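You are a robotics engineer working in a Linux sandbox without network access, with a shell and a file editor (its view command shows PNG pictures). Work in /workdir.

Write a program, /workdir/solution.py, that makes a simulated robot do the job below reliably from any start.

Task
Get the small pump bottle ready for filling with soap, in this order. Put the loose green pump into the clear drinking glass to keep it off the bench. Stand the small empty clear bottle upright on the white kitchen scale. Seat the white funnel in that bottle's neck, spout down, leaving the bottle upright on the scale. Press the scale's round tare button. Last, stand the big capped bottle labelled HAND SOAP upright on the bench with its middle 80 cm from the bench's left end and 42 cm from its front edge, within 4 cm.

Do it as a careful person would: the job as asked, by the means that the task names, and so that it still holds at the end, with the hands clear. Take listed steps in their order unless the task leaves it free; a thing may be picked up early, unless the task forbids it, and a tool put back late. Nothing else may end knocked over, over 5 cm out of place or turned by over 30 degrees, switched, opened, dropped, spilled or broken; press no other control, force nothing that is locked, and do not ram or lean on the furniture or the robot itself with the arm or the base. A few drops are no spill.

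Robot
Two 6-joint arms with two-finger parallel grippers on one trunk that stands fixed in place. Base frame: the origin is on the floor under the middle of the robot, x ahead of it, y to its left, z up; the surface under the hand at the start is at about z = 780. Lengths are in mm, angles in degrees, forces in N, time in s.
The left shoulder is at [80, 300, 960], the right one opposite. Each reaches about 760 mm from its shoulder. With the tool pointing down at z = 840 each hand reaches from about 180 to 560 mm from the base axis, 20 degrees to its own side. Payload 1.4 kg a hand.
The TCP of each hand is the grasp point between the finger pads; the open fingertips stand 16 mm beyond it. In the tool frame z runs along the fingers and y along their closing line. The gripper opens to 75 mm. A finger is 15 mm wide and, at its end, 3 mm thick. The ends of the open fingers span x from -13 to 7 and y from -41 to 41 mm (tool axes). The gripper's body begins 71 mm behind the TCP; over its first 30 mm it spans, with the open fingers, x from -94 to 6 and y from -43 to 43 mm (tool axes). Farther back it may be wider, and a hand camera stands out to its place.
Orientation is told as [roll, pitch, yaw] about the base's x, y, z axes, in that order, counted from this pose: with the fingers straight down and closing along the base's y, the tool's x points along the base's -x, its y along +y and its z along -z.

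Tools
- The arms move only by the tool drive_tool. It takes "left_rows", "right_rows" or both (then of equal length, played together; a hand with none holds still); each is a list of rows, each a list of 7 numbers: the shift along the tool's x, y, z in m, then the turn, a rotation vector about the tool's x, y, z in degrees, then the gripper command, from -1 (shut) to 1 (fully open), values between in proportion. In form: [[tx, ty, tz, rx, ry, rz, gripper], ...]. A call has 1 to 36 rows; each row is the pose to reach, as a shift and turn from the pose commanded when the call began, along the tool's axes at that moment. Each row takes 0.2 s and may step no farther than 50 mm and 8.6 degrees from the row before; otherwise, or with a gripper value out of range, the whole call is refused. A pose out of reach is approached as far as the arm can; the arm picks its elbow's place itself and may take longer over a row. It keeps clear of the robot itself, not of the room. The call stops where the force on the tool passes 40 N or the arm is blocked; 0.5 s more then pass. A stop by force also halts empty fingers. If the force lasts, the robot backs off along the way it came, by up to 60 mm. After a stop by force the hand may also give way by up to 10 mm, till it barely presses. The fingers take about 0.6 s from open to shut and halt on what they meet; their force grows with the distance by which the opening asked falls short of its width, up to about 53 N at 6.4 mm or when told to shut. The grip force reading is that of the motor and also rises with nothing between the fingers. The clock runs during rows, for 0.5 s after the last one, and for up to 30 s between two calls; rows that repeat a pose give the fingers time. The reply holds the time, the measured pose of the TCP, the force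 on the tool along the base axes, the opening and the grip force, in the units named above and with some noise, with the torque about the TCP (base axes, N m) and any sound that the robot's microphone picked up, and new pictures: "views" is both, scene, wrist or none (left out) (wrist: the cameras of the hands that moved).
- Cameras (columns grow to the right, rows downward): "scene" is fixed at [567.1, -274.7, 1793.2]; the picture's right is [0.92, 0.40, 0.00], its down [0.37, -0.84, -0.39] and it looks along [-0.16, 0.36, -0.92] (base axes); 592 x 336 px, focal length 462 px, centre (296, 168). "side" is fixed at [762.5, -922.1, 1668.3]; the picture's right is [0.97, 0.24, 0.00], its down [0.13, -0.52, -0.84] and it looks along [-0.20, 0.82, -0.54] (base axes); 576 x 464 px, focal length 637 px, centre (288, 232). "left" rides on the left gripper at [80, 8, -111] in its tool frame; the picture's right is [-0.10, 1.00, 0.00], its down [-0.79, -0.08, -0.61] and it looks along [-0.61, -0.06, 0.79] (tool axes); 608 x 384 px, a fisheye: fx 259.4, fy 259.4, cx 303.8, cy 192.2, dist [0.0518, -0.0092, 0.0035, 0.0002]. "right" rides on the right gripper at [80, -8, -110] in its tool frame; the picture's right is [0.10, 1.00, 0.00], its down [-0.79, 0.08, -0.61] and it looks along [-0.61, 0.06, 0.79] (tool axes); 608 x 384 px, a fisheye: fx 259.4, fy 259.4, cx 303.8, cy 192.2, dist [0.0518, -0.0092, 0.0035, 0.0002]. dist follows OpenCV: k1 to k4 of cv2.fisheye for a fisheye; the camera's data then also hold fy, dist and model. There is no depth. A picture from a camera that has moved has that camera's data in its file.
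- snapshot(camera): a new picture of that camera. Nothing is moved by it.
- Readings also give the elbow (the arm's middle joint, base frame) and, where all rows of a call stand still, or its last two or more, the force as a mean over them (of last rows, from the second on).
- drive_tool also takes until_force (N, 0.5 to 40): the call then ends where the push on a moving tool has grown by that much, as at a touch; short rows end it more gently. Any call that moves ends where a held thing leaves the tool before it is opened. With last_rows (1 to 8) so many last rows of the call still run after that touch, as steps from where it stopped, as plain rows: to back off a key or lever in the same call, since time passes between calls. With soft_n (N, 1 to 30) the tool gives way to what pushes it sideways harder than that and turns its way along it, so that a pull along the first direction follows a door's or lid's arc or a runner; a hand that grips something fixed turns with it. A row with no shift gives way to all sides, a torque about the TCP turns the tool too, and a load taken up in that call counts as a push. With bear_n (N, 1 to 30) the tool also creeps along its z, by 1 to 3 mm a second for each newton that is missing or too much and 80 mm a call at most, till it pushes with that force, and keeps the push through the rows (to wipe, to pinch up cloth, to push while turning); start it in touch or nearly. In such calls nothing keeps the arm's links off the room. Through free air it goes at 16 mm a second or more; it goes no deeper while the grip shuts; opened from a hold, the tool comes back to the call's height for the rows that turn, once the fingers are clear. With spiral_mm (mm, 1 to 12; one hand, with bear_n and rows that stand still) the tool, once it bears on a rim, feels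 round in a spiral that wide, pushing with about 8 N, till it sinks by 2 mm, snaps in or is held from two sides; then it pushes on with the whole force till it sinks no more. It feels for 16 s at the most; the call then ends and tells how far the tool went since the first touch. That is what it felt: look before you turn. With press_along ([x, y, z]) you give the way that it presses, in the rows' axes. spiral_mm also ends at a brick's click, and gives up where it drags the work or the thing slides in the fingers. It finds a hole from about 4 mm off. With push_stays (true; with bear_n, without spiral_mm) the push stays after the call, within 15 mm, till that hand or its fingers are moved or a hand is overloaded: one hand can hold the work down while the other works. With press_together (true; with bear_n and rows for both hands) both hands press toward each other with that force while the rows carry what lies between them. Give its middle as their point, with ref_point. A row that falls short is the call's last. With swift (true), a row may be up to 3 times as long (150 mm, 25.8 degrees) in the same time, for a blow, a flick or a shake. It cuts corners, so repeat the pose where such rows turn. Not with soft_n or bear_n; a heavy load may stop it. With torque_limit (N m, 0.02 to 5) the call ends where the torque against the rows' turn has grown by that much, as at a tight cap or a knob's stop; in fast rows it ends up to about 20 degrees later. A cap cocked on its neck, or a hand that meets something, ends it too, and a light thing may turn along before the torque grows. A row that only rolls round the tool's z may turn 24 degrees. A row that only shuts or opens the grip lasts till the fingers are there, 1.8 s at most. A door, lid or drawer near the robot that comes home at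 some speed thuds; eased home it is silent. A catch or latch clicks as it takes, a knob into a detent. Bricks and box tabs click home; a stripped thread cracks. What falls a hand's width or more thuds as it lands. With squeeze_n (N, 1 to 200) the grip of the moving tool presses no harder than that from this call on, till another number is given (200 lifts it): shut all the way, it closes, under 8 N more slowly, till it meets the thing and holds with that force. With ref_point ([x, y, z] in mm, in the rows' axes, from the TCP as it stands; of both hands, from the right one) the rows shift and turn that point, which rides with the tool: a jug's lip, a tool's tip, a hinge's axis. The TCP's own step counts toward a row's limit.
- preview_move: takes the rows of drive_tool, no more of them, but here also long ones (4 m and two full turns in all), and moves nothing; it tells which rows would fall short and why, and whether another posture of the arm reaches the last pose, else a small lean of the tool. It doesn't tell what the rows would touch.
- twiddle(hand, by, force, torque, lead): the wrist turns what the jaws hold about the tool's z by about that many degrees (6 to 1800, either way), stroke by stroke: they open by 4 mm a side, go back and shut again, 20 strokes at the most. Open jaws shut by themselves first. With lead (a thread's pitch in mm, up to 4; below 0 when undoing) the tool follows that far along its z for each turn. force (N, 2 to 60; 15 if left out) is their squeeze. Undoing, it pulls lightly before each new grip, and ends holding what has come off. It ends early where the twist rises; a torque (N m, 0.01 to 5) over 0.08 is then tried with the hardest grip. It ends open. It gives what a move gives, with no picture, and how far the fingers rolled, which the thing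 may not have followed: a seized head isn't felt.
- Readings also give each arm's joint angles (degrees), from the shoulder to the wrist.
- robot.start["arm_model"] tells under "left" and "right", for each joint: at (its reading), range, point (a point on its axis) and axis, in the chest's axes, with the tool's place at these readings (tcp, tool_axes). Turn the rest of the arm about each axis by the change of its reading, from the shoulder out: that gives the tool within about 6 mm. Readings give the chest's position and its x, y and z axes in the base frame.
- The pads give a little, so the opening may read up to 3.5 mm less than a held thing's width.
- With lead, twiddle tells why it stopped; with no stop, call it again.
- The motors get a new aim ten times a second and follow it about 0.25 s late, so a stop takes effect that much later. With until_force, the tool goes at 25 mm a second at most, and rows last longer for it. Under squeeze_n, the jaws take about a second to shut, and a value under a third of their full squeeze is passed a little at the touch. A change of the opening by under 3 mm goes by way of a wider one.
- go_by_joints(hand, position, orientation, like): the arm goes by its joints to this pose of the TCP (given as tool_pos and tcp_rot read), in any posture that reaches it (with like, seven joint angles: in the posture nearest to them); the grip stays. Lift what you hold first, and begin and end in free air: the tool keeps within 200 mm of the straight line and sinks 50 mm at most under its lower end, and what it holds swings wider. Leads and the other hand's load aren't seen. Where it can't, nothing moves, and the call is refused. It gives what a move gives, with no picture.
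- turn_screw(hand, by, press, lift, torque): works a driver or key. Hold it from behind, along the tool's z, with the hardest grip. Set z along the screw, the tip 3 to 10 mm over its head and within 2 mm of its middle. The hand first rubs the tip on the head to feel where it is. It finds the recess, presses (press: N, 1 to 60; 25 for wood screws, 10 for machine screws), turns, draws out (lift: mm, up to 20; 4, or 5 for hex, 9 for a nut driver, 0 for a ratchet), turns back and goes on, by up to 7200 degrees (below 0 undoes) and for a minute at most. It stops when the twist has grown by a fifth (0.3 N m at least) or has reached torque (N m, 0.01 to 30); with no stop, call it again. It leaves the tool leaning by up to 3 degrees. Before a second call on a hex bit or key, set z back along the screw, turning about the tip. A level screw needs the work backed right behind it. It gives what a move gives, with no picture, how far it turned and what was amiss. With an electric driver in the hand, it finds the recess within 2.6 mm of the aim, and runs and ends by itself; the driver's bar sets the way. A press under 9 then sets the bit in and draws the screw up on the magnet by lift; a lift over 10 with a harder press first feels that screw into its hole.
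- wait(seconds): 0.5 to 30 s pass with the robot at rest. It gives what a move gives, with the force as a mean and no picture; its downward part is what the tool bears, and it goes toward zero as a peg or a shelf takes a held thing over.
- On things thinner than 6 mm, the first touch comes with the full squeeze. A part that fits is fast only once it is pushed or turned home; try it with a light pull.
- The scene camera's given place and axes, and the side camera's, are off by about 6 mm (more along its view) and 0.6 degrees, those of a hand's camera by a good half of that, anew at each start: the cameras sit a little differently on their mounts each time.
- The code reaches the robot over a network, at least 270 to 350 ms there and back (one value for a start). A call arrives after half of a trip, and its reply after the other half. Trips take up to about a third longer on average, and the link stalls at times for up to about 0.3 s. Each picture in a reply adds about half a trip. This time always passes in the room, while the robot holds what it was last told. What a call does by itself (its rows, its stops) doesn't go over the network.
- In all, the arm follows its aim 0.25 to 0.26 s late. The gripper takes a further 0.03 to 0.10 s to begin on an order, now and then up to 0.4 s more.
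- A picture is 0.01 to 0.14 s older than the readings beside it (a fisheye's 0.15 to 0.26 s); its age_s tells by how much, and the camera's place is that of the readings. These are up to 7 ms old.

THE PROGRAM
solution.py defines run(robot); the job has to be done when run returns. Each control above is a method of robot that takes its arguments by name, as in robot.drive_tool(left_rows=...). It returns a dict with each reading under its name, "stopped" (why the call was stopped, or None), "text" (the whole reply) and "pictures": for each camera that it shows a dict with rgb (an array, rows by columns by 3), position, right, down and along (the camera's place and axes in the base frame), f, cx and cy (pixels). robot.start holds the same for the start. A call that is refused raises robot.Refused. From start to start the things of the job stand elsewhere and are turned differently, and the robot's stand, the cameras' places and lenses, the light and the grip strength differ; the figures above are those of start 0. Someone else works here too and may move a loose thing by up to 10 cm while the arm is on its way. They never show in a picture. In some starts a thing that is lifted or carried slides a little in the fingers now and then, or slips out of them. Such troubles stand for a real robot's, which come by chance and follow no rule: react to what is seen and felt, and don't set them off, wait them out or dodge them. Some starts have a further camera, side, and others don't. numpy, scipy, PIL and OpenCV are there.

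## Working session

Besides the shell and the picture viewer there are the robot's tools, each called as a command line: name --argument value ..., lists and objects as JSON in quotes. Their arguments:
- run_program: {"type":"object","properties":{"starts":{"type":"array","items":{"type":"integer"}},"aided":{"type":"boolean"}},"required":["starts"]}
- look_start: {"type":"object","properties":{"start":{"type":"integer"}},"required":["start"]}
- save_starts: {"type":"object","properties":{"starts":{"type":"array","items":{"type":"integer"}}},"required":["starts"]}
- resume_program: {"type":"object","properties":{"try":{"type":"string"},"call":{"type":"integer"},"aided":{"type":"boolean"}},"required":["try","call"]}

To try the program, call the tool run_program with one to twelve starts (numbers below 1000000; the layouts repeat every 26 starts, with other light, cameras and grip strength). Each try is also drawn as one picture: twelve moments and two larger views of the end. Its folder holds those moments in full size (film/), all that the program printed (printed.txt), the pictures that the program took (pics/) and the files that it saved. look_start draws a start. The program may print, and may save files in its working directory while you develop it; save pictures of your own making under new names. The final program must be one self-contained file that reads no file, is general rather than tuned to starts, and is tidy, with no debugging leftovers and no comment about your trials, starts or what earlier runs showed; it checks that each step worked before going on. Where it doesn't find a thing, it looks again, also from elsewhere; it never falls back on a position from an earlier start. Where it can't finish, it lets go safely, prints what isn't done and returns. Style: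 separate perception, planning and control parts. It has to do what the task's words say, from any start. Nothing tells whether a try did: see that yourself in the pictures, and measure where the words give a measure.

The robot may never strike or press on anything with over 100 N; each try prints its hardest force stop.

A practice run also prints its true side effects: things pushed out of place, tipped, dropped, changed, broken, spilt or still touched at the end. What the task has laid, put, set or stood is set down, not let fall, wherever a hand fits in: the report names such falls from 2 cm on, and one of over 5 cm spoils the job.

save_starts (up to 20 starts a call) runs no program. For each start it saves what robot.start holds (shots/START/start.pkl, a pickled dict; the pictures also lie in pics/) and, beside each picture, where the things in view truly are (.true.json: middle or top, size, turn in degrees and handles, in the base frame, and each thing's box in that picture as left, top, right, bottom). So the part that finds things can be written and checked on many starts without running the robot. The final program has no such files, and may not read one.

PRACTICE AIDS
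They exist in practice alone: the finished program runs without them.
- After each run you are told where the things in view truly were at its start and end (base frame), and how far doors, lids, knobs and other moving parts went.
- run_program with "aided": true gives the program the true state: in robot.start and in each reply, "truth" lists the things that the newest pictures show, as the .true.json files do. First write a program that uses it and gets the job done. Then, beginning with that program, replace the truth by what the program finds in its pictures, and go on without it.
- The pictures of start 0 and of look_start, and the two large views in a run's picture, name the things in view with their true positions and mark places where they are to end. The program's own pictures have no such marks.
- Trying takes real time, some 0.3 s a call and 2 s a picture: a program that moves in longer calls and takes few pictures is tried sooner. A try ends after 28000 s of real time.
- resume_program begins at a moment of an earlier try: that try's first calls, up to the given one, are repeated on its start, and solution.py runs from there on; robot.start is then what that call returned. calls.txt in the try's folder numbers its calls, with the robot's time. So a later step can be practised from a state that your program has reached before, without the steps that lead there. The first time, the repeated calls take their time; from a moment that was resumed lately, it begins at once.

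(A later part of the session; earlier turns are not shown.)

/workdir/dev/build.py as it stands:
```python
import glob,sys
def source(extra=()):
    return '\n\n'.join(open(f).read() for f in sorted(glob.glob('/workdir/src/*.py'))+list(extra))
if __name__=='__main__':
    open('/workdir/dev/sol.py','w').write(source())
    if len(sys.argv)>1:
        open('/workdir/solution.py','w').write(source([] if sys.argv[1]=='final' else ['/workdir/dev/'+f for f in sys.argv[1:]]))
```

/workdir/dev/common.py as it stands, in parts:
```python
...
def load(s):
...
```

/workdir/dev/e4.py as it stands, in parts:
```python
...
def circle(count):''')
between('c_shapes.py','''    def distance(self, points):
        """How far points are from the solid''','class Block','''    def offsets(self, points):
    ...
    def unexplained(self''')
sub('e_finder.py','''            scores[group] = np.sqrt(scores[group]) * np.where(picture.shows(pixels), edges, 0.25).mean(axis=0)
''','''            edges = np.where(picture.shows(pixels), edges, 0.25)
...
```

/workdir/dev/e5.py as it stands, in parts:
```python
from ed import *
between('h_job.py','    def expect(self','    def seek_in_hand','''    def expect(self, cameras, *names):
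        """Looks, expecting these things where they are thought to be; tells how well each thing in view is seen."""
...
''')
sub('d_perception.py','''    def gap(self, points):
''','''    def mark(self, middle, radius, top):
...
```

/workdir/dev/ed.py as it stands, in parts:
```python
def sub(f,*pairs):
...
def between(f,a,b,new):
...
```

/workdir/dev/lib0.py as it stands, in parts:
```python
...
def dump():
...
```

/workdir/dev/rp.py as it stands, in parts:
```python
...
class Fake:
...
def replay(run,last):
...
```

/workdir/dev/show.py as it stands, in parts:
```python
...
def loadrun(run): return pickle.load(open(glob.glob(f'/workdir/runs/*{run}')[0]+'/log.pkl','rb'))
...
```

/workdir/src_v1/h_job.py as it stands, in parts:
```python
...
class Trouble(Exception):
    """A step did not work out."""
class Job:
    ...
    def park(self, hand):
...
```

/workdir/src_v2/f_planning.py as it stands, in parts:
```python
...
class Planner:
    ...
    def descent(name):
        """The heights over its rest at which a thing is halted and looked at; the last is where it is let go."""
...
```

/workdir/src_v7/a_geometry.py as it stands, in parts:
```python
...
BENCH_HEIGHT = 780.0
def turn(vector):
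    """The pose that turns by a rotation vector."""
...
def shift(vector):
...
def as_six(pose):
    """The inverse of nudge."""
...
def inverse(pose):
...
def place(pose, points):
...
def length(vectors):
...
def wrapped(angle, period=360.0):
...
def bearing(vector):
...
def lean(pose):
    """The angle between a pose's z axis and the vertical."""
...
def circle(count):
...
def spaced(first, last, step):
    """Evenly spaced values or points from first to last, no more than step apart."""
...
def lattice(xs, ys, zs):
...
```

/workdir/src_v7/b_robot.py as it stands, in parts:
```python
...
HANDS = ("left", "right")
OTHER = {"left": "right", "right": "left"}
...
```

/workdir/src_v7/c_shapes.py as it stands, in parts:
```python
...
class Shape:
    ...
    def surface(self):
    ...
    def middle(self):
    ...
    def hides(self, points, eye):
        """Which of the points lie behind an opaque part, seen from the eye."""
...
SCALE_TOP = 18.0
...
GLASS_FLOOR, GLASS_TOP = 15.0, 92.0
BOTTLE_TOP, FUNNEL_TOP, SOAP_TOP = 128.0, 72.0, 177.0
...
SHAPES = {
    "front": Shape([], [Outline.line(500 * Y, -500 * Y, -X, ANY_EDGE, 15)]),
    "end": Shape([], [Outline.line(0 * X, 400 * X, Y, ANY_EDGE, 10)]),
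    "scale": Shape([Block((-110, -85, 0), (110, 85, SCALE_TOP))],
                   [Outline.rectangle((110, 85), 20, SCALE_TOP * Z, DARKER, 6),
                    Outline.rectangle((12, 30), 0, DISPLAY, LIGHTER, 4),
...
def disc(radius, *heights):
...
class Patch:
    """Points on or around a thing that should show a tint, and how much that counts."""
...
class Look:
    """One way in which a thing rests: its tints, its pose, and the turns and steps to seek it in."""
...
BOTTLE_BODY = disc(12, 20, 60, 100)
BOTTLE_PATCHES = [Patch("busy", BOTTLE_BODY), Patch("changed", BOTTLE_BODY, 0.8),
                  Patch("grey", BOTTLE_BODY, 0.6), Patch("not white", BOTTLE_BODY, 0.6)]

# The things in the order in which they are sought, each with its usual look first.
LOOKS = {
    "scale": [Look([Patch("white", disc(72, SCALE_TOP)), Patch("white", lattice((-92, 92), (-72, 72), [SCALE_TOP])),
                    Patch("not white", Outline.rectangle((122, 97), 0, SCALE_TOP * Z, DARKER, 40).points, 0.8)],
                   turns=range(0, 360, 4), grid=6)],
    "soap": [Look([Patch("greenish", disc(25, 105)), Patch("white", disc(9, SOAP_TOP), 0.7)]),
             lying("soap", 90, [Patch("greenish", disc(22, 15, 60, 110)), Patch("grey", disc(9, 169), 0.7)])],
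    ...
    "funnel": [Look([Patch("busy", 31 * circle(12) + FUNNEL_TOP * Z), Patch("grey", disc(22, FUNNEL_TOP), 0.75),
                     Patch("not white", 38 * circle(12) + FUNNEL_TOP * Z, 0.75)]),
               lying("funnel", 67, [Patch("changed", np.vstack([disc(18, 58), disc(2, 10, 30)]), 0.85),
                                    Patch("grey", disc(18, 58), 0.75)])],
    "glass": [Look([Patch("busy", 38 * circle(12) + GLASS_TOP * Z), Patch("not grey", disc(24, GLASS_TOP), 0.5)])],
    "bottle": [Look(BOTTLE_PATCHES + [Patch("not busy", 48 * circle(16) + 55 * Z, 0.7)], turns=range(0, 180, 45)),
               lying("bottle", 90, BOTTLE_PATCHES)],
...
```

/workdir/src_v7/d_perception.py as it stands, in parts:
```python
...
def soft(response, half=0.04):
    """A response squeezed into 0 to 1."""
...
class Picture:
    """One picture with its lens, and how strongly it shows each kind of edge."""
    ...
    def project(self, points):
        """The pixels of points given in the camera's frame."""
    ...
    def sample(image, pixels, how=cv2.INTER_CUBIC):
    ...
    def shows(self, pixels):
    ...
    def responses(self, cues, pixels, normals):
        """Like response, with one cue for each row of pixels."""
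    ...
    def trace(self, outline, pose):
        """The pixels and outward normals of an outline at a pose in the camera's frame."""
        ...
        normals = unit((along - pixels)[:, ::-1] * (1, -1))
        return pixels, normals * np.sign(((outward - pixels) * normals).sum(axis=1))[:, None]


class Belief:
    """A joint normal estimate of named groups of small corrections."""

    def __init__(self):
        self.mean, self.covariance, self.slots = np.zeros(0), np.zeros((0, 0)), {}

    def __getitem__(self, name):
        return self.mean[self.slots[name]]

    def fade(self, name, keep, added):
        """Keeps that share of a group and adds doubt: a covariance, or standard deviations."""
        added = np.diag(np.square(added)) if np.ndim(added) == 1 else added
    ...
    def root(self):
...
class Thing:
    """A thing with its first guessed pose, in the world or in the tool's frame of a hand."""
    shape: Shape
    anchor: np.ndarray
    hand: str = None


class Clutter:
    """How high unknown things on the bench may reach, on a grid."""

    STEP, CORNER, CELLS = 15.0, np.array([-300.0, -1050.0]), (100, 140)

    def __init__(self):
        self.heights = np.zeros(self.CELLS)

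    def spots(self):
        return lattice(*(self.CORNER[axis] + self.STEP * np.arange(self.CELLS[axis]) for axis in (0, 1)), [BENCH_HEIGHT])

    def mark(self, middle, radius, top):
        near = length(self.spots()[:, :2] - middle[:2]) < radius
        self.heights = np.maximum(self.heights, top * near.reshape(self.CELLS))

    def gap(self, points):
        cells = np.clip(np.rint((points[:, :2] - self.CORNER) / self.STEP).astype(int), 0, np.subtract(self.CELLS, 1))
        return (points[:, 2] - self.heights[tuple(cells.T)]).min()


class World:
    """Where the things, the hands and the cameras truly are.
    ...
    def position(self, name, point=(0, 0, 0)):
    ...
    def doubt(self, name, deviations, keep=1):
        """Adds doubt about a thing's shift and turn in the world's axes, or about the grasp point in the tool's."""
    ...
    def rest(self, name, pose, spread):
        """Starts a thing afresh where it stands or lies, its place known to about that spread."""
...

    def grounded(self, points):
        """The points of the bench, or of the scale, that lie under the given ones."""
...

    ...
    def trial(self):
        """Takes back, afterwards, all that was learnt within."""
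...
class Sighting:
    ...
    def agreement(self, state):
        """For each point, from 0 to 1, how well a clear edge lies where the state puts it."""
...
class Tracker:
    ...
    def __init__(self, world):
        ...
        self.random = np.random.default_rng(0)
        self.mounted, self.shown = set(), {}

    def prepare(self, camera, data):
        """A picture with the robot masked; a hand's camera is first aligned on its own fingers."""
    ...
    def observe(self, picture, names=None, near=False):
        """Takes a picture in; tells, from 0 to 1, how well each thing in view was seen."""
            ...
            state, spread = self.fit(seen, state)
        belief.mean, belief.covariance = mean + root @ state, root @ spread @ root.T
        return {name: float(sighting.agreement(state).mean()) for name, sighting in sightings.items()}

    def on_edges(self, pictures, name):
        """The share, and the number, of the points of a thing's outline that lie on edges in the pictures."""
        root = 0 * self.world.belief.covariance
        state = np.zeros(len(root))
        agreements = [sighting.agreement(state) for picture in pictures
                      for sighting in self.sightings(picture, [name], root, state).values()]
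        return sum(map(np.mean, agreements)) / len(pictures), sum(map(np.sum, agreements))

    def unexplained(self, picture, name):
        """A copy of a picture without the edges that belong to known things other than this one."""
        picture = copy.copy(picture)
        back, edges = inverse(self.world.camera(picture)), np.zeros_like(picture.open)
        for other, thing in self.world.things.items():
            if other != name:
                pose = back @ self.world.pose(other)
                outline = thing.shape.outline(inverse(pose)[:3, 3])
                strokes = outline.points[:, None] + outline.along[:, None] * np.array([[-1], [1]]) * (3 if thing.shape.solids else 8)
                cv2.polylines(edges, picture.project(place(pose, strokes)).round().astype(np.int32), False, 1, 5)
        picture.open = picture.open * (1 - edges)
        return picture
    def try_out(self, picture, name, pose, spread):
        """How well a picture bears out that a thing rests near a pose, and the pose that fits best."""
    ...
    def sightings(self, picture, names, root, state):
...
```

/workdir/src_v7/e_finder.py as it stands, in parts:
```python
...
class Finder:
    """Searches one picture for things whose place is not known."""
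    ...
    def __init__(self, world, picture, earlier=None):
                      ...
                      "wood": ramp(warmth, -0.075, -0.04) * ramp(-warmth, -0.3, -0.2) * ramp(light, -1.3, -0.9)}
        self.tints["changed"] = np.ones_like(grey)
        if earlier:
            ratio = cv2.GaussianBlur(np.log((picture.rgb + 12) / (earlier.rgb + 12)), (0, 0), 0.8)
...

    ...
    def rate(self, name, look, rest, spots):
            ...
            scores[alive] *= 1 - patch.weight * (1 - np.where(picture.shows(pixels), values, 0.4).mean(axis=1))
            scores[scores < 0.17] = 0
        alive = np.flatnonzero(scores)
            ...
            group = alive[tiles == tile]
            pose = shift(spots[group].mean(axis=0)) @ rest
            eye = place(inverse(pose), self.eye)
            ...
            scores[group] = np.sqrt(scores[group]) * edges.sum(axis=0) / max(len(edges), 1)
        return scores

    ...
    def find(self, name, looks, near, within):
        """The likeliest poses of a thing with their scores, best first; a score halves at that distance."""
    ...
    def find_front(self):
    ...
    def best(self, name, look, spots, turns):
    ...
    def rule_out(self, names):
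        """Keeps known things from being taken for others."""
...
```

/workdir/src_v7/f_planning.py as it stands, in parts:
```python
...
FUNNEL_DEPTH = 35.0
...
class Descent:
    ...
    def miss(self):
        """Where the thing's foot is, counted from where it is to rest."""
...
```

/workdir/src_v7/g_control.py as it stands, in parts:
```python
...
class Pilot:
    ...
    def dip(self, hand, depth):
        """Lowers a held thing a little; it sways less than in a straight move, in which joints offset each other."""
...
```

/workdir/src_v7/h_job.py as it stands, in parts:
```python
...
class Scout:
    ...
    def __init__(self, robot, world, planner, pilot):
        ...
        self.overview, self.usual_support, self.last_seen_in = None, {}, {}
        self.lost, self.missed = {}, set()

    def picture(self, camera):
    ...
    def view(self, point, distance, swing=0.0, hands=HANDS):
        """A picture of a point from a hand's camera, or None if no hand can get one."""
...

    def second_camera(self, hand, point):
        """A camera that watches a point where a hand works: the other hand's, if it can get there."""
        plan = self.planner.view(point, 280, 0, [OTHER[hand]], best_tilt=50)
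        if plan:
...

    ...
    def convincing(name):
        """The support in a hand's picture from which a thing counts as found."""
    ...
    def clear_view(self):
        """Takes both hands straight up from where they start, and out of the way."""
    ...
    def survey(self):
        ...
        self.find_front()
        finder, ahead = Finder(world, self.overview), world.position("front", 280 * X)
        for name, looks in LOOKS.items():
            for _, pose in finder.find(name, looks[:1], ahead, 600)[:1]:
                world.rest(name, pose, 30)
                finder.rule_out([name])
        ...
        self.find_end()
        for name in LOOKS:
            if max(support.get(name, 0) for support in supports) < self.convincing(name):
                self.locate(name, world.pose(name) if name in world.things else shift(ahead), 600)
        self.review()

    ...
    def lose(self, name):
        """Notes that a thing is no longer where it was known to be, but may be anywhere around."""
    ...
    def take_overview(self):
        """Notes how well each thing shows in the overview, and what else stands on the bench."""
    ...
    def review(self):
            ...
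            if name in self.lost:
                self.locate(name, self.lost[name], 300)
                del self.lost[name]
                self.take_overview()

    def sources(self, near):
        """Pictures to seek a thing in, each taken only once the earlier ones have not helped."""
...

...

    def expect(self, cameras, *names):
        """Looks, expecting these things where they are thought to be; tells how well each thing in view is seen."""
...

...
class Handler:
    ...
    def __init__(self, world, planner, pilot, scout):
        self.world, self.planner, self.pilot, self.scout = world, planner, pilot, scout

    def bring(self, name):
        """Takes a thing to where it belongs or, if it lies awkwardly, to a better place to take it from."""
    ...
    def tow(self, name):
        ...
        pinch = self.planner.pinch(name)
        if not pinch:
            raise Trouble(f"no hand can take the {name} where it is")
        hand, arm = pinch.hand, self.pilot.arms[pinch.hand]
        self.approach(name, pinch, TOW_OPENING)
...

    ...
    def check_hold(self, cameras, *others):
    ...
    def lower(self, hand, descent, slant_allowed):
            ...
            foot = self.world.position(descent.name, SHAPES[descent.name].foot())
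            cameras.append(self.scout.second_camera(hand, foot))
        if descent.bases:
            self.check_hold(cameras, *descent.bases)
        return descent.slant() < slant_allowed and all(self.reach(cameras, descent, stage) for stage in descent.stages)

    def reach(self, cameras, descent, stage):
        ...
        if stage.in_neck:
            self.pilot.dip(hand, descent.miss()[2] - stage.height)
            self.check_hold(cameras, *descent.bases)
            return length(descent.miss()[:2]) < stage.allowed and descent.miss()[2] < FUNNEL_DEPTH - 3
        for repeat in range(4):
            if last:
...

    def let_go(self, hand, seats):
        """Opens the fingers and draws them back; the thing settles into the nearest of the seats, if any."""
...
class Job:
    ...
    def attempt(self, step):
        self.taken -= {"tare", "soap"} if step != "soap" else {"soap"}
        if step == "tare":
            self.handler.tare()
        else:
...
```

View /workdir/view/a.png

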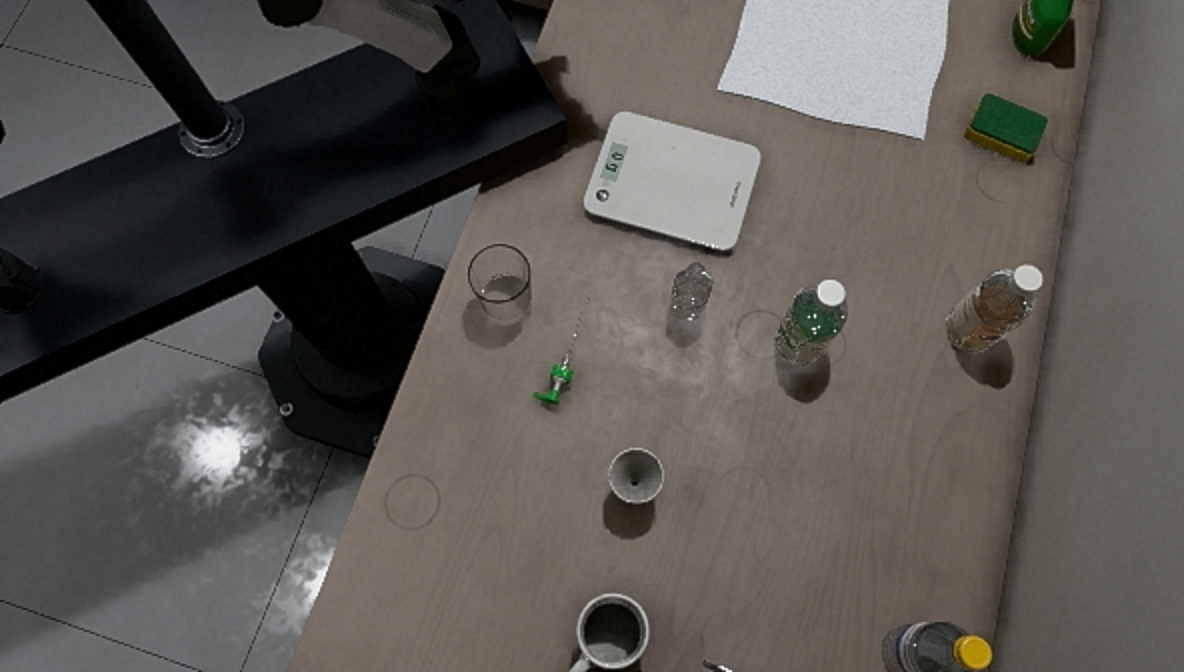

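```bash
cd /workdir/dev; export OMP_NUM_THREADS=1; python build.py; ls ../runs | awk -F_ '{print $1}' | uniq -c | tr '\n' ' '; cat > t69.py <<'E'
from rp import *
from multiprocessing import Pool
def f(d):
    run=d.split('/')[-1]
    try: log,_,_=loadrun(run)
    except Exception: return None
    if not log[0][2].get('truth') or len(log)<5 or log[3][0]!='snapshot': return None
    T={t['name']:t for l in log[:4] for t in l[2].get('truth') or []}
    job=Job(Fake(log,3));s=job.scout;w=job.world;s.clear_view();s.overview=s.picture('scene')
    try: s.find_front()
    except Stop: return None
    finder,ahead=Finder(w,s.overview),w.position('front',280*X);R={}
    for name,looks in LOOKS.items():
        found=finder.best(name,looks[0],finder.spots(looks[0],ahead,600),looks[0].turns);c=np.array(T[NAMES[name]]['centre'])
        R[name]=[(sc,p,length((place(p,SHAPES[name].middle())-c)[:2])) for sc,p in found],np.packbits(finder.picture.open)
        good=[p for (sc,p),r in zip(found,R[name][0]) if r[2]<35]
        if good: w.rest(name,good[0],30);finder.rule_out([name])
    return run,log[3][2]['pictures']['scene'],finder.back,{k:(v*255).astype(np.uint8) for k,v in finder.tints.items() if k[:3]!='not'},R
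ds={}
for d in sorted(sum((glob.glob('/workdir/runs/'+a+'*') for a in sys.argv[1:]),[])): ds.setdefault(d.split('_')[-1],[]).append(d)
def g(l):
    for d in l[::-1]:
        if r:=f(d): return r
with Pool(2) as p: res=[r for r in p.map(g,list(ds.values())) if r]
print(len(res));pickle.dump(res,open('first2.pkl','wb'))
E
time python t69.py 01 02 03
```

```text
      1 003       1 004       3 005       1 006       3 008       1 009       1 010       2 011       6 012       1 013       1 014       1 015       1 016       4 017       6 018       8 019       6 020      12 021       1 022       1 023       1 024      12 025       1 026      12 027       1 028      12 029      12 030 76
real	3m0.833s
user	5m10.939s
sys	0m9.335s
```

```bash
cd /workdir/dev; export OMP_NUM_THREADS=1; cat > t70.py <<'E'
from rp import *
res=pickle.load(open('first2.pkl','rb'))
PT={'glass':{'top24':disc(24,92),'top30':disc(30,92),'mid':disc(28,45),'rim':38*circle(12)+92*Z,'around':52*circle(12)+92*Z,'wall':disc(30,30,60,90)},
 'funnel':{'top':disc(22,72),'rim':31*circle(12)+72*Z,'a38':38*circle(12)+72*Z,'a42':42*circle(12)+72*Z,'a50':50*circle(12)+72*Z},
 'bottle':{'body':BOTTLE_BODY,'a48':48*circle(16)+55*Z,'a60':60*circle(16)+55*Z},
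 'soap':{'a60':65*circle(16)+80*Z}}
D={}
for run,pd,back,tints,R in res:
    pic=Picture('scene',pd)
    for n,ps in PT.items():
        c,op=R[n];pic.open=np.unpackbits(op)[:pic.open.size].reshape(pic.open.shape)
        t=max([x for x in c if x[2]<35],key=lambda x:x[0],default=None);fa=max([x for x in c if x[2]>=60],key=lambda x:x[0],default=None)
        if t is None: print('no true',run,n);continue
        for lab,x in (('T',t),('F',fa)):
            if x is None or (lab=='F' and x[0]<.6*t[0]): continue
            for pn,pts in ps.items():
                px=pic.project(place(back@x[1],pts))
                for tn in ('wood','grey','white','busy'):
                    D.setdefault((n,pn,tn),{}).setdefault(lab,[]).append(np.where(pic.shows(px),pic.sample(tints[tn].astype(np.float32)/255,px,cv2.INTER_LINEAR),.4).mean())
np.set_printoptions(precision=2)
for k,v in D.items(): print(k,'T',np.percentile(v['T'],[0,5,50,95,100]),'F',len(v.get('F',[])),np.percentile(v.get('F',[0]),[0,25,50,75,100]))
E
python t70.py
```

```text
('glass', 'top24', 'wood') T [0.31 0.76 0.99 1.   1.  ] F 23 [0.   0.11 0.27 0.4  0.88]
('glass', 'top24', 'grey') T [0.   0.   0.1  0.69 0.99] F 23 [0.   0.33 0.48 0.81 1.  ]
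('glass', 'top24', 'white') T [0.   0.   0.01 0.15 0.78] F 23 [0.   0.02 0.11 0.21 0.4 ]
('glass', 'top24', 'busy') T [0.14 0.32 0.55 0.79 0.88] F 23 [0.4  0.42 0.65 0.8  0.99]
('glass', 'top30', 'wood') T [0.41 0.81 0.98 1.   1.  ] F 23 [0.   0.1  0.28 0.4  0.9 ]
('glass', 'top30', 'grey') T [0.   0.   0.11 0.66 0.9 ] F 23 [0.01 0.4  0.63 0.83 1.  ]
('glass', 'top30', 'white') T [0.   0.   0.03 0.16 0.65] F 23 [0.   0.13 0.22 0.31 0.4 ]
('glass', 'top30', 'busy') T [0.51 0.62 0.79 0.93 0.98] F 23 [0.4  0.61 0.78 0.84 0.98]
('glass', 'mid', 'wood') T [0.4 0.8 1.  1.  1. ] F 23 [0.01 0.17 0.32 0.56 0.95]
('glass', 'mid', 'grey') T [0.   0.   0.06 0.62 0.9 ] F 23 [0.03 0.29 0.51 0.8  1.  ]
('glass', 'mid', 'white') T [0.   0.   0.01 0.16 0.62] F 23 [0.   0.07 0.22 0.27 0.47]
('glass', 'mid', 'busy') T [0.55 0.62 0.77 0.9  0.99] F 23 [0.4  0.53 0.72 0.85 0.94]
('glass', 'rim', 'wood') T [0.59 0.75 0.99 1.   1.  ] F 23 [0.24 0.46 0.61 0.91 1.  ]
('glass', 'rim', 'grey') T [0.   0.   0.03 0.28 0.53] F 23 [0.   0.14 0.46 0.57 0.84]
('glass', 'rim', 'white') T [0.   0.   0.   0.04 0.18] F 23 [0.   0.03 0.17 0.24 0.45]
('glass', 'rim', 'busy') T [0.85 0.99 1.   1.   1.  ] F 23 [0.87 0.97 1.   1.   1.  ]
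('glass', 'around', 'wood') T [0.37 0.64 0.99 1.   1.  ] F 23 [0.62 0.76 0.81 0.86 1.  ]
('glass', 'around', 'grey') T [0.   0.   0.08 0.54 0.67] F 23 [0.   0.12 0.22 0.28 0.42]
('glass', 'around', 'white') T [0.   0.   0.   0.25 0.44] F 23 [0.   0.08 0.11 0.11 0.28]
('glass', 'around', 'busy') T [0.01 0.09 0.28 0.84 0.96] F 23 [0.11 0.38 0.54 0.6  0.82]
('glass', 'wall', 'wood') T [0.48 0.79 0.98 1.   1.  ] F 23 [0.01 0.14 0.34 0.51 0.95]
('glass', 'wall', 'grey') T [0.   0.   0.1  0.55 0.87] F 23 [0.04 0.32 0.56 0.8  1.  ]
('glass', 'wall', 'white') T [0.   0.   0.02 0.15 0.62] F 23 [0.01 0.11 0.23 0.3  0.4 ]
('glass', 'wall', 'busy') T [0.58 0.66 0.78 0.9  0.93] F 23 [0.4  0.58 0.74 0.83 0.98]
('funnel', 'top', 'wood') T [0.   0.02 0.28 0.6  0.82] F 54 [0.   0.02 0.09 0.21 0.71]
('funnel', 'top', 'grey') T [0.55 0.65 0.95 1.   1.  ] F 54 [0.35 0.92 1.   1.   1.  ]
('funnel', 'top', 'white') T [0.02 0.04 0.12 0.23 0.29] F 54 [0.04 0.21 0.33 0.48 0.64]
('funnel', 'top', 'busy') T [0.17 0.24 0.46 0.71 0.82] F 54 [0.14 0.31 0.52 0.8  1.  ]
('funnel', 'rim', 'wood') T [0.22 0.41 0.63 0.93 0.99] F 54 [0.04 0.3  0.4  0.51 0.78]
('funnel', 'rim', 'grey') T [0.28 0.59 0.92 0.98 1.  ] F 54 [0.49 0.75 0.82 0.91 1.  ]
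('funnel', 'rim', 'white') T [0.04 0.09 0.26 0.42 0.53] F 54 [0.03 0.14 0.19 0.26 0.41]
('funnel', 'rim', 'busy') T [0.95 0.99 1.   1.   1.  ] F 54 [0.77 0.88 0.92 0.96 1.  ]
('funnel', 'a38', 'wood') T [0.77 0.86 0.99 1.   1.  ] F 54 [0.35 0.48 0.66 0.71 0.79]
('funnel', 'a38', 'grey') T [0.   0.   0.   0.03 0.22] F 54 [0.26 0.36 0.4  0.58 0.79]
('funnel', 'a38', 'white') T [0.   0.   0.   0.01 0.11] F 54 [0.   0.04 0.07 0.11 0.31]
('funnel', 'a38', 'busy') T [0.77 0.8  0.91 0.98 0.99] F 54 [0.7  0.89 0.95 0.98 1.  ]
('funnel', 'a42', 'wood') T [0.71 0.86 0.99 1.   1.  ] F 54 [0.47 0.57 0.67 0.74 0.81]
('funnel', 'a42', 'grey') T [0.   0.   0.   0.   0.14] F 54 [0.23 0.33 0.33 0.48 0.81]
('funnel', 'a42', 'white') T [0.   0.   0.   0.   0.07] F 54 [0.   0.02 0.06 0.12 0.36]
('funnel', 'a42', 'busy') T [0.19 0.26 0.46 0.67 0.74] F 54 [0.39 0.63 0.74 0.89 1.  ]
('funnel', 'a50', 'wood') T [0.72 0.94 1.   1.   1.  ] F 54 [0.55 0.67 0.73 0.75 0.88]
('funnel', 'a50', 'grey') T [0.   0.   0.   0.02 0.09] F 54 [0.1  0.25 0.29 0.34 0.64]
('funnel', 'a50', 'white') T [0.   0.   0.   0.01 0.04] F 54 [0.   0.02 0.05 0.13 0.29]
('funnel', 'a50', 'busy') T [0.   0.03 0.24 0.37 0.41] F 54 [0.22 0.36 0.47 0.69 0.98]
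('bottle', 'body', 'wood') T [0.27 0.35 0.68 0.93 0.99] F 54 [0.   0.05 0.12 0.28 0.77]
('bottle', 'body', 'grey') T [0.24 0.53 0.78 0.98 1.  ] F 54 [0.04 0.75 0.88 0.98 1.  ]
('bottle', 'body', 'white') T [0.   0.   0.03 0.11 0.14] F 54 [0.   0.08 0.15 0.21 0.34]
('bottle', 'body', 'busy') T [0.66 0.81 0.98 1.   1.  ] F 54 [0.54 0.72 0.82 0.92 0.99]
('bottle', 'a48', 'wood') T [0.81 0.88 1.   1.   1.  ] F 54 [0.33 0.51 0.55 0.69 1.  ]
('bottle', 'a48', 'grey') T [0.   0.   0.01 0.29 0.5 ] F 54 [0.   0.28 0.5  0.56 0.62]
('bottle', 'a48', 'white') T [0.   0.   0.   0.15 0.23] F 54 [0.   0.07 0.19 0.23 0.34]
('bottle', 'a48', 'busy') T [0.   0.01 0.14 0.3  0.38] F 54 [0.01 0.35 0.4  0.51 0.7 ]
('bottle', 'a60', 'wood') T [0.81 0.85 1.   1.   1.  ] F 54 [0.36 0.7  0.75 0.79 1.  ]
('bottle', 'a60', 'grey') T [0.   0.   0.05 0.25 0.32] F 54 [0.   0.21 0.31 0.37 0.45]
('bottle', 'a60', 'white') T [0.   0.   0.05 0.15 0.21] F 54 [0.   0.07 0.14 0.17 0.27]
('bottle', 'a60', 'busy') T [0.   0.02 0.14 0.27 0.33] F 54 [0.   0.4  0.46 0.5  0.61]
('soap', 'a60', 'wood') T [0.79 0.86 0.98 1.   1.  ] F 0 [0. 0. 0. 0. 0.]
('soap', 'a60', 'grey') T [0.   0.   0.02 0.18 0.25] F 0 [0. 0. 0. 0. 0.]
('soap', 'a60', 'white') T [0.   0.   0.01 0.12 0.14] F 0 [0. 0. 0. 0. 0.]
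('soap', 'a60', 'busy') T [0.07 0.11 0.29 0.49 0.51] F 0 [0. 0. 0. 0. 0.]
```

```bash
cd /workdir/dev; export OMP_NUM_THREADS=1; cat > t71.py <<'E'
from rp import *
log,_,_=loadrun('030_start77')
for last in (12,14,22):
    job=replay('030_start77',last);s=job.scout;w=job.world;w.things.pop('bottle',None)
    pic=s.tracker.prepare('left',log[last][2]['pictures']['left'])
    for name in ('glass','funnel','bottle','soap'):
        with w.trial():
            w.things.pop(name,None)
            g=s.guesses(name,pic,LOOKS[name],np.array([775,180,780.]),80)
            print(last,name,[(round(float(sc),2),place(p,SHAPES[name].middle())[:2].round().tolist(),round(lean(p)),round(s.tracker.try_out(pic,name,p,6)[0],2)) for sc,p in g[:3]])
E
python t71.py
```

```text
12 glass [(0.4, [787.0, 180.0], 0, 0.7), (0.17, [834.0, 220.0], 0, 0.41), (0.16, [860.0, 160.0], 0, 0.35)]
12 funnel [(0.4, [779.0, 149.0], 67, 0.35), (0.35, [799.0, 111.0], 67, 0.33), (0.27, [882.0, 169.0], 67, 0.31)]
12 bottle [(0.18, [811.0, 196.0], 0, 0.34), (0.18, [876.0, 108.0], 90, 0.26), (0.17, [799.0, 156.0], 0, 0.29)]
12 soap []
14 glass [(0.48, [790.0, 179.0], 0, 0.83), (0.2, [842.0, 156.0], 0, 0.46), (0.14, [852.0, 140.0], 0, 0.34)]
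14 funnel [(0.38, [787.0, 145.0], 67, 0.37), (0.35, [800.0, 109.0], 67, 0.46), (0.15, [738.0, 109.0], 0, 0.32)]
14 bottle [(0.17, [880.0, 108.0], 90, 0.29), (0.14, [808.0, 196.0], 0, 0.31), (0.13, [742.0, 157.0], 0, 0.26)]
14 soap []
22 glass [(0.47, [787.0, 181.0], 0, 0.78), (0.21, [839.0, 157.0], 0, 0.52), (0.16, [819.0, 127.0], 0, 0.42)]
22 funnel [(0.36, [782.0, 187.0], 67, 0.37), (0.32, [820.0, 105.0], 67, 0.35), (0.21, [860.0, 116.0], 67, 0.33)]
22 bottle [(0.14, [808.0, 169.0], 0, 0.24), (0.14, [743.0, 151.0], 0, 0.23), (0.13, [798.0, 197.0], 0, 0.3)]
22 soap []
```

```bash
cd /workdir/dev; export OMP_NUM_THREADS=1; python - <<'E'
from ed import *
sub('c_shapes.py',
'''                  Patch("grey", BOTTLE_BODY, 0.6), Patch("not white", BOTTLE_BODY, 0.6)]
''','''                  Patch("grey", BOTTLE_BODY, 0.6), Patch("wood", BOTTLE_BODY, 0.6)]
AROUND_BOTTLE = 48 * circle(16) + 55 * Z
AROUND_FUNNEL = 40 * circle(12) + FUNNEL_TOP * Z
''',
'''Patch("not white", 38 * circle(12) + FUNNEL_TOP * Z, 0.75)]),''','''Patch("not grey", AROUND_FUNNEL, 0.75), Patch("wood", AROUND_FUNNEL)]),''',
'''Patch("not grey", disc(24, GLASS_TOP), 0.5)])],''','''Patch("wood", disc(30, 30, 60, 90), 0.9)])],''',
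'''    "bottle": [Look(BOTTLE_PATCHES + [Patch("not busy", 48 * circle(16) + 55 * Z, 0.7)], turns=range(0, 180, 45)),''',
'''    "bottle": [Look(BOTTLE_PATCHES + [Patch("not busy", AROUND_BOTTLE, 0.7), Patch("wood", AROUND_BOTTLE)],
                    turns=range(0, 180, 45)),''')
sub('e_finder.py',
'''        self.tints["changed"] = np.ones_like(grey)
''','''        if "scale" in world.things:
            top = self.pixels(place(world.pose("scale"), SHAPES["scale"].surface()))
            cv2.fillConvexPoly(self.tints["wood"], cv2.convexHull(top.round().astype(np.int32)), 0.8)
        self.tints["changed"] = np.ones_like(grey)
''',
'scores[scores < 0.17] = 0','scores[scores < 0.14] = 0')
between('e_finder.py','            pose = shift(spots[group].mean(axis=0)) @ rest','        return scores',
'''            scores[group] = np.sqrt(scores[group]) * picture.fits(SHAPES[name], self.back, rest, spots[group])
''')
sub('d_perception.py',
'''        return pixels, normals * np.sign(((outward - pixels) * normals).sum(axis=1))[:, None]
''','''        return pixels, normals * np.sign(((outward - pixels) * normals).sum(axis=1))[:, None]

    def fits(self, shape, into_camera, rest, spots):
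        """How well, from 0 to 1, a shape's outline lies on edges when it rests so at spots close together."""
        pose = into_camera @ shift(spots.mean(axis=0)) @ rest
        eye = inverse(pose)[:3, 3]
        outline = shape.outline(eye)
        pixels, normals = self.trace(outline, pose)
        keep = np.unique(pixels // max(2, np.ptp(pixels, axis=0).max() / 32), axis=0, return_index=True)[1]
        keep = keep[~shape.hides(outline.points[keep], eye)]
        pixels = self.project(place(into_camera, place(rest, outline.points[keep])[:, None] + spots))
        edges = soft(self.responses(outline.cues[keep], pixels, normals[keep, None]), 0.05)
        return np.where(self.shows(pixels), edges, 0.25).sum(axis=0) / max(len(keep), 1)
''',
'''    """A thing with its first guessed pose, in the world or in the tool's frame of a hand."""
    shape: Shape
    anchor: np.ndarray
    hand: str = None
''','''    """A thing with its first guessed pose, in the world or in the tool's frame of a hand."""
    shape: Shape
    anchor: np.ndarray
    hand: str = None


class Poll:
    """Adds up, over views from all sides, how well an oval thing fits at each spot and spin.

    In a single view, a wrong spin passes for a shift of some millimetres.
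    """

    SPINS = range(0, 180, 15)

    def __init__(self, thing):
        self.thing, self.votes = thing, {}
        self.spots = thing.anchor[:3, 3] + lattice(spaced(-16, 16, 1), spaced(-16, 16, 1), [0])

    def vote(self, picture, camera):
        self.votes[tuple(camera[:3, 3] // 30)] = np.array(
            [picture.fits(self.thing.shape, inverse(camera), turn(spin * Z), self.spots) for spin in self.SPINS])

    def winner(self):
        total = sum(self.votes.values())
        spin, spot = np.unravel_index(total.argmax(), total.shape)
        return shift(self.spots[spot]) @ turn(self.SPINS[spin] * Z)
''',
'''        self.mounted, self.shown = set(), {}
''','''        self.mounted, self.shown, self.poll = set(), {}, None
''',
'''        belief.mean, belief.covariance = mean + root @ state, root @ spread @ root.T
        return {name: float(sighting.agreement(state).mean()) for name, sighting in sightings.items()}
''','''        belief.mean, belief.covariance = mean + root @ state, root @ spread @ root.T
        if {"bottle", "scale"} <= set(sightings):
            self.poll_bottle(picture)
        return {name: float(sighting.agreement(state).mean()) for name, sighting in sightings.items()}

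    def poll_bottle(self, picture):
        bottle = self.world.things["bottle"]
        if not bottle.hand and bottle.anchor[2, 3] > BENCH_HEIGHT + SCALE_TOP / 2:
            if not self.poll or self.poll.thing is not bottle:
                self.poll = Poll(bottle)
            self.poll.vote(picture, self.world.camera(picture))

    def reconsider_bottle(self):
        """Moves the bottle on the scale to where all views of it together put it, if that differs."""
        world = self.world
        if self.poll and self.poll.thing is world.things["bottle"]:
            winner = self.poll.winner()
            change = inverse(world.pose("bottle")) @ winner
            if length(change[:2, 3]) > 2 or abs(wrapped(bearing(change[:3, 0]), 180)) > 20:
                world.doubt("bottle", [1.5, 1.5, 0.3, 0.1, 0.1, 7], keep=0)
                world.belief["bottle"][:] = as_six(inverse(self.poll.thing.anchor) @ winner)
''')
sub('h_job.py',
'''        self.lost, self.missed = {}, set()
''','''        self.lost, self.missed = {}, set()
''',
'''    def second_camera(self, hand, point):''','''    def second_camera(self, hand, point, swing):''',
'''self.planner.view(point, 280, 0, [OTHER[hand]], best_tilt=50)''','''self.planner.view(point, 280, swing, [OTHER[hand]], best_tilt=50)''',
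'''        finder, ahead = Finder(world, self.overview), world.position("front", 280 * X)
        for name, looks in LOOKS.items():
            for _, pose in finder.find(name, looks[:1], ahead, 600)[:1]:
''','''        finder = Finder(world, self.overview)
        for name, looks in LOOKS.items():
            for _, pose in finder.find(name, looks[:1], world.centre(), 600)[:1]:
''',
'''        for name in LOOKS:
            if max(support.get(name, 0) for support in supports) < self.convincing(name):
                self.locate(name, world.pose(name) if name in world.things else shift(ahead), 600)
''','''        self.last_seen_in.clear()
        for name in LOOKS:
            if max(support.get(name, 0) for support in supports) < self.convincing(name):
                self.locate(name, world.centre(), 600)
        self.take_overview()
''',
'''                self.locate(name, self.lost[name], 300)
''','''                self.locate(name, place(self.lost[name], SHAPES[name].middle()), 300)
''')
between('h_job.py','    def sources(self, near):','    def expect(self',
'''    def sources(self, name, near):
        """Pictures to seek a thing in, each taken only once the ones before have not helped.

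        The first comes with an earlier picture, so that the search keeps to what has changed.
        """
        if name in self.last_seen_in:
            yield self.overview, self.last_seen_in[name]
        yield self.overview, None
        for camera in self.fixed_cameras[1:]:
            self.pilot.park(*HANDS)
            yield self.picture(camera), None
        for offset, swing in ((0 * X, 0), (130 * Y, 40), (-130 * Y, -40), (130 * X, 0), (-130 * X, 0)):
            if picture := self.view(near + offset, 350, swing):
                self.tracker.observe(picture)
                yield picture, None

    def guesses(self, name, picture, looks, near, within, earlier=None):
        """The poses, with their scores, that a picture suggests for a thing; a lying one also end for end."""
        finder = Finder(self.world, self.tracker.unexplained(picture, name), earlier)
        finder.rule_out(set(self.world.things) - {"scale", name})
        found = finder.find(name, looks, near, within)[:5]
        for score, pose in found[:3]:
            if lean(pose) > 20:
                middle = place(pose, SHAPES[name].middle())
                found.append((0.9 * score, shift(middle) @ turn(180 * Z) @ shift(-middle) @ pose))
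        return found

    def locate(self, name, near, within):
        """Finds a thing afresh: each guess from one picture is checked in others, from close by."""
        world, viewed = self.world, []
        world.things.pop(name, None)
        near, seats = world.grounded(near), [(0.1, seat) for seat in self.planner.seats(name)]
        for source, earlier in self.sources(name, near):
            guesses = self.guesses(name, source, LOOKS[name], near, within, earlier)
            if name in self.lost:
                guesses.insert(1, (0.1, self.lost[name]))
            for _, pose in guesses[:4]:
                point = place(pose, SHAPES[name].middle())
                repeats = sum(length(point - other) < 40 for other in viewed)
                viewed.append(point)
                if repeats < 3 and self.inspect(name, guesses + seats, point, (0, 45, -45)[repeats]):
                    return
        raise Trouble(f"the {name} was not found")

    def inspect(self, name, guesses, point, swing):
        """Takes the guess around a point that a hand's picture bears out best, if that is convincing.

        A guess that is only just convincing has to show from another side as well.
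        """
        world, tracker = self.world, self.tracker
        if not (picture := self.view(point, 280, swing)):
            return False
        tracker.observe(picture)
        picture = tracker.unexplained(picture, name)
        trials = [(*tracker.try_out(picture, name, pose, 6), score) for score, pose in guesses
                  if length(place(pose, SHAPES[name].middle()) - point) < 120]
        support, pose, _ = max(trials, key=lambda trial: trial[0] + 0.3 * trial[2])
        margin = support - self.convincing(name)
        if margin > 0:
            world.rest(name, pose, 6)
            tracker.observe(picture, [name], near=True)
        if 0 < margin < 0.12 and (picture := self.view(point, 280, swing - 50 if swing > 0 else swing + 50)):
            if tracker.observe(picture).get(name, 1) < tracker.SEEN - 0.05:
                del world.things[name]
        return name in world.things

''')
sub('d_perception.py','''    def grounded(self, points):''','''    def centre(self):
        """The middle of the job's things, as far as they are known, or else of the bench ahead."""
        places = [self.position(name) for name in LOOKS if name in self.things]
        return np.mean(places, axis=0) if places else self.position("front", 280 * X)

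    def grounded(self, points):''')
sub('h_job.py',
'''        if not pinch:
            raise''','''        if not pinch:
            self.scout.lose(name)
            raise''',
'''            cameras.append(self.scout.second_camera(hand, foot))
        if descent.bases:
''','''            cameras.append(self.scout.second_camera(hand, foot, (0, 40, -40)[self.missed_necks % 3]))
        if "bottle" in descent.bases:
            self.check_hold(cameras, "bottle")
            self.scout.tracker.reconsider_bottle()
        if descent.bases:
''',
'''        self.world, self.planner, self.pilot, self.scout = world, planner, pilot, scout
''','''        self.world, self.planner, self.pilot, self.scout = world, planner, pilot, scout
        self.missed_necks = 0
''',
'''            self.pilot.dip(hand, descent.miss()[2] - stage.height)
            self.check_hold(cameras, *descent.bases)
            return length(descent.miss()[:2]) < stage.allowed and descent.miss()[2] < FUNNEL_DEPTH - 3
''','''            return self.enter_neck(cameras, descent, stage)
''',
'''    def let_go(self, hand, seats):''','''    def enter_neck(self, cameras, descent, stage):
        """Dips the funnel's spout into the bottle's neck; tells whether it is seen to have gone in."""
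        self.pilot.dip(cameras[0], descent.miss()[2] - stage.height)
        self.check_hold(cameras, "bottle")
        if length(descent.miss()[:2]) < stage.allowed and descent.miss()[2] < FUNNEL_DEPTH - 3:
            return True
        self.missed_necks += 1
        self.world.doubt("bottle", [2, 2, 0, 0, 0, 8])
        return False

    def let_go(self, hand, seats):''',
'''        self.taken -= {"tare", "soap"} if step != "soap" else {"soap"}
''','''        self.taken -= {"tare", "soap"} if step != "soap" else {"soap"}
        self.pilot.park(*HANDS)
''')
E
python build.py; python t66.py 019 020 021 025 027 029 030; python t67.py
```

```text
74
old
   scale [(2.69, '17'), (2.69, '17'), (2.75, '59'), (3.02, '62'), (3.04, '38')]
   soap [(2.96, '25'), (2.99, '25'), (3.1, '51'), (3.15, '49'), (3.16, '22')]
   pump [(0.0, '76'), (1.05, '51'), (1.08, '77'), (1.17, '25'), (1.17, '25')]
   funnel [(1.28, '41'), (1.38, '74'), (1.41, '17'), (1.41, '17'), (1.47, '62')]
   glass [(1.36, '73'), (1.4, '21'), (1.65, '54'), (1.66, '80'), (1.67, '47')]
   bottle [(1.49, '51'), (1.57, '76'), (1.61, '49'), (1.64, '25'), (1.65, '25')]
none
   scale [(2.69, '17'), (2.69, '17'), (2.75, '59'), (3.02, '62'), (3.04, '38')]
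   soap [(1.97, '22'), (2.4, '48'), (2.55, '15'), (2.77, '69'), (2.79, 't5')]
   pump [(0.0, '76'), (1.15, '51'), (1.19, '14'), (1.19, '23'), (1.19, '23')]
   funnel [(1.26, '41'), (1.45, '49'), (1.56, '36'), (1.57, '74'), (1.61, '15')]
   glass [(1.44, '36'), (1.51, '54'), (1.57, '56'), (1.6, '22'), (1.6, '62')]
   bottle [(1.13, 't0'), (1.24, '66'), (1.33, '14'), (1.41, '36'), (1.41, '76')]
mean600
   scale [(2.69, '17'), (2.69, '17'), (2.75, '59'), (3.02, '62'), (3.04, '38')]
   soap [(2.58, '22'), (3.0, '15'), (3.12, '48'), (3.33, 't5'), (3.4, '69')]
   pump [(0.0, '76'), (1.29, '51'), (1.34, '23'), (1.34, '23'), (1.35, '14')]
   funnel [(1.32, '41'), (1.36, '74'), (1.47, '17'), (1.47, '17'), (1.5, '49')]
   glass [(1.29, '36'), (1.35, '73'), (1.39, '21'), (1.64, '53'), (1.7, '80')]
   bottle [(1.52, '76'), (1.67, 't0'), (2.09, '75'), (2.13, '49'), (2.17, '66')]
mean400
   scale [(2.69, '17'), (2.69, '17'), (2.75, '59'), (3.02, '62'), (3.04, '38')]
   soap [(3.12, '22'), (3.38, '15'), (3.75, '48'), (3.78, 't5'), (3.83, '34')]
   pump [(0.0, '76'), (1.42, '51'), (1.47, '23'), (1.47, '23'), (1.48, '14')]
   funnel [(1.18, '74'), (1.25, '17'), (1.26, '17'), (1.29, '43'), (1.38, '41')]
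   glass [(1.12, '73'), (1.15, '21'), (1.16, '36'), (1.45, '53'), (1.52, '47')]
   bottle [(1.65, '76'), (2.24, '75'), (2.34, 't0'), (2.48, '38'), (2.51, '51')]
mean300
   scale [(2.69, '17'), (2.69, '17'), (2.75, '59'), (3.02, '62'), (3.04, '38')]
   soap [(3.64, '22'), (3.71, '15'), (4.1, '34'), (4.18, 't5'), (4.22, '24')]
   pump [(0.0, '76'), (1.54, '51'), (1.6, '14'), (1.6, '23'), (1.6, '23')]
   funnel [(1.01, '74'), (1.03, '43'), (1.06, '17'), (1.06, '17'), (1.14, '65')]
   glass [(0.92, '73'), (0.94, '21'), (1.03, '36'), (1.24, '47'), (1.24, '47')]
   bottle [(1.84, '76'), (2.44, '75'), (2.58, '38'), (2.65, '51'), (3.05, 't3')]
```

```bash
cd /workdir/dev; export OMP_NUM_THREADS=1; ./trs 030_start76 0 16 | head -40; python - <<'E'
import pickle,numpy as np
res=pickle.load(open('first.pkl','rb'))
for run,a,R in res:
    for n,ss in (('pump',['76']),('funnel',['41','74']),('glass',['36','73','21'])):
        if run[-2:] in ss: print(run,n,[(round(float(s),2),p[:2].round().tolist(),round(float(e))) for s,p,e in R[n][:4]])
E
python t68.py
```

```text
 0 look left [0. 0. 0.] fin0.91 grip [-0. 0. 0. 0. -0. -0.]
 0 look right [0. 0. 0.] fin0.90 grip [ 0. 0. 0. -0. -0. 0.]
 1 move left t 5.1 [ 78.3 526.2 1051.6] err [-1.2 0.6 1.6] F [0.9 1.5 2.2] w 75.0
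 2 move right t 9.9 [ 80.3 -524.7 1051.8] err [0.8 0.9 1.8] F [ 2.6 -1.6 2.6] w 75.0
 2 SURVEY
 3 FIND_FRONT
 3 find front scene 0.51[280. -3.] 0.27[256. 0.] 0.20[199. -4.] 0.20[228. -1.]
 3 look scene 0 fro0.94
 3 find scale scene 0.77[543. 112.] 0.29[577. 112.] 0.27[507. 112.] 0.22[755. 360.]
 3 find soap scene 0.62[763. -70.] 0.22[741. -66.]
 3 find pump scene 0.86[ 479. -209.] 0.60[ 474. -241.] 0.49[ 463. -239.] 0.45[ 484. -210.]
 3 find funnel scene 0.87[ 625. -247.] 0.47[ 605. -254.] 0.44[951. 17.] 0.39[611. -70.]
 3 find glass scene 0.89[399. -95.] 0.38[ 617. -241.] 0.36[ 611. -450.] 0.36[943. 15.]
 3 find bottle scene 0.48[623. -61.] 0.31[603. -50.] 0.26[641. -74.] 0.18[949. 26.]
 3 look scene 0 fro0.93 sca0.89 soa0.63 pum0.90 fun0.88 gla0.97 bot0.59
 3 ALIGN right
 4 move right t 20.4 [ 367.6 -62.8 1034. ] err [-0.4 0. 0.2] F [-1.9 -1.5 -1.2] w 75.0
 5 look right [ 6.9 -12.3 -2.2] fro0.88 sca0.80 soa0.63 pum0.85 fun0.80 gla0.89 bot0.46
 5 ALIGN left
 6 move right t 26.7 [ 79.5 -519.2 1047.3] err [ 0.8 -0.1 1.6] F [1.6 0. 2.1] w 75.0
 7 move left t 31.6 [296.6 127.9 976.5] err [-0. 1.4 -2.2] F [ 2.9 -1.9 3.1] w 75.0
 8 look left [ 7.4 2.4 -3.9] fro0.94 sca0.80 soa0.57 pum0.56 fun0.79 gla0.70 bot0.69
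 8 FIND_END
 9 move left t 36.3 [ 250.3 504.3 1041. ] err [ 0.3 0.6 -0.8] F [-0.2 -2.1 -3.2] w 75.0
 10 look left [ 1.8 -12. 0.9] sca0.89
 10 find end left 0.72[285. 648.] 0.39[277. 684.] 0.37[ 285. 1257.] 0.30[ 288. 1279.]
 10 look left [0.2 0. 0. ] end0.92
 11 move left t 39.6 [ 86.1 513.8 1045.5] err [-0.4 2.2 1.1] F [1.6 0. 0. ] w 75.0
 12 look scene 0 fro0.93 sca0.87 soa0.63 pum0.84 fun0.90 gla0.97 bot0.55
 12 look scene 0 fro0.93 sca0.88 soa0.62 pum0.85 fun0.90 gla0.97 bot0.53
 12 BRING pump
 12 plan grasp pump ('right', 0.4, 'tilt', 0)
 12 PICK pump
 12 APPROACH pump
 13 move right t 45.2 [ 467.2 -189.3 920.2] err [-1.3 0.6 0.2] F [-4.8 -3. -1.6] w 49.9
 14 look right [-1. -1.5 1.7] fro0.82 soa0.74 pum0.72 fun0.74 gla0.90 bot0.64
 15 move right t 48.4 [ 468.1 -189.8 876.9] err [-0.5 0.7 1.7] F [ 0.1 -0.8 1.6] w 49.9
 16 look right [-0.3 0.3 -0.4] fro0.75 pum0.73 fun0.75 gla0.78 bot0.59
019_start21 glass [(0.74, [278.0, 142.0], 15), (0.44, [548.0, 309.0], 304), (0.41, [297.0, 130.0], 14), (0.38, [669.0, 666.0], 644)]
021_start36 glass [(0.78, [234.0, -200.0], 15), (0.55, [275.0, -524.0], 312), (0.47, [144.0, -743.0], 538), (0.46, [172.0, -708.0], 499)]
025_start41 funnel [(0.66, [659.0, 17.0], 3), (0.52, [330.0, 62.0], 335), (0.51, [879.0, -237.0], 333), (0.46, [339.0, 89.0], 331)]
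030_start73 glass [(0.78, [297.0, 136.0], 8), (0.48, [568.0, 300.0], 316), (0.39, [870.0, -40.0], 606), (0.35, [793.0, 80.0], 504)]
030_start74 funnel [(0.82, [633.0, -212.0], 10), (0.52, [427.0, 25.0], 307), (0.49, [562.0, -740.0], 532), (0.43, [539.0, -539.0], 338)]
030_start76 pump [(0.86, [485.0, -170.0], 38), (0.7, [465.0, -170.0], 35), (0.61, [479.0, -279.0], 145), (0.48, [453.0, -277.0], 143)]
```

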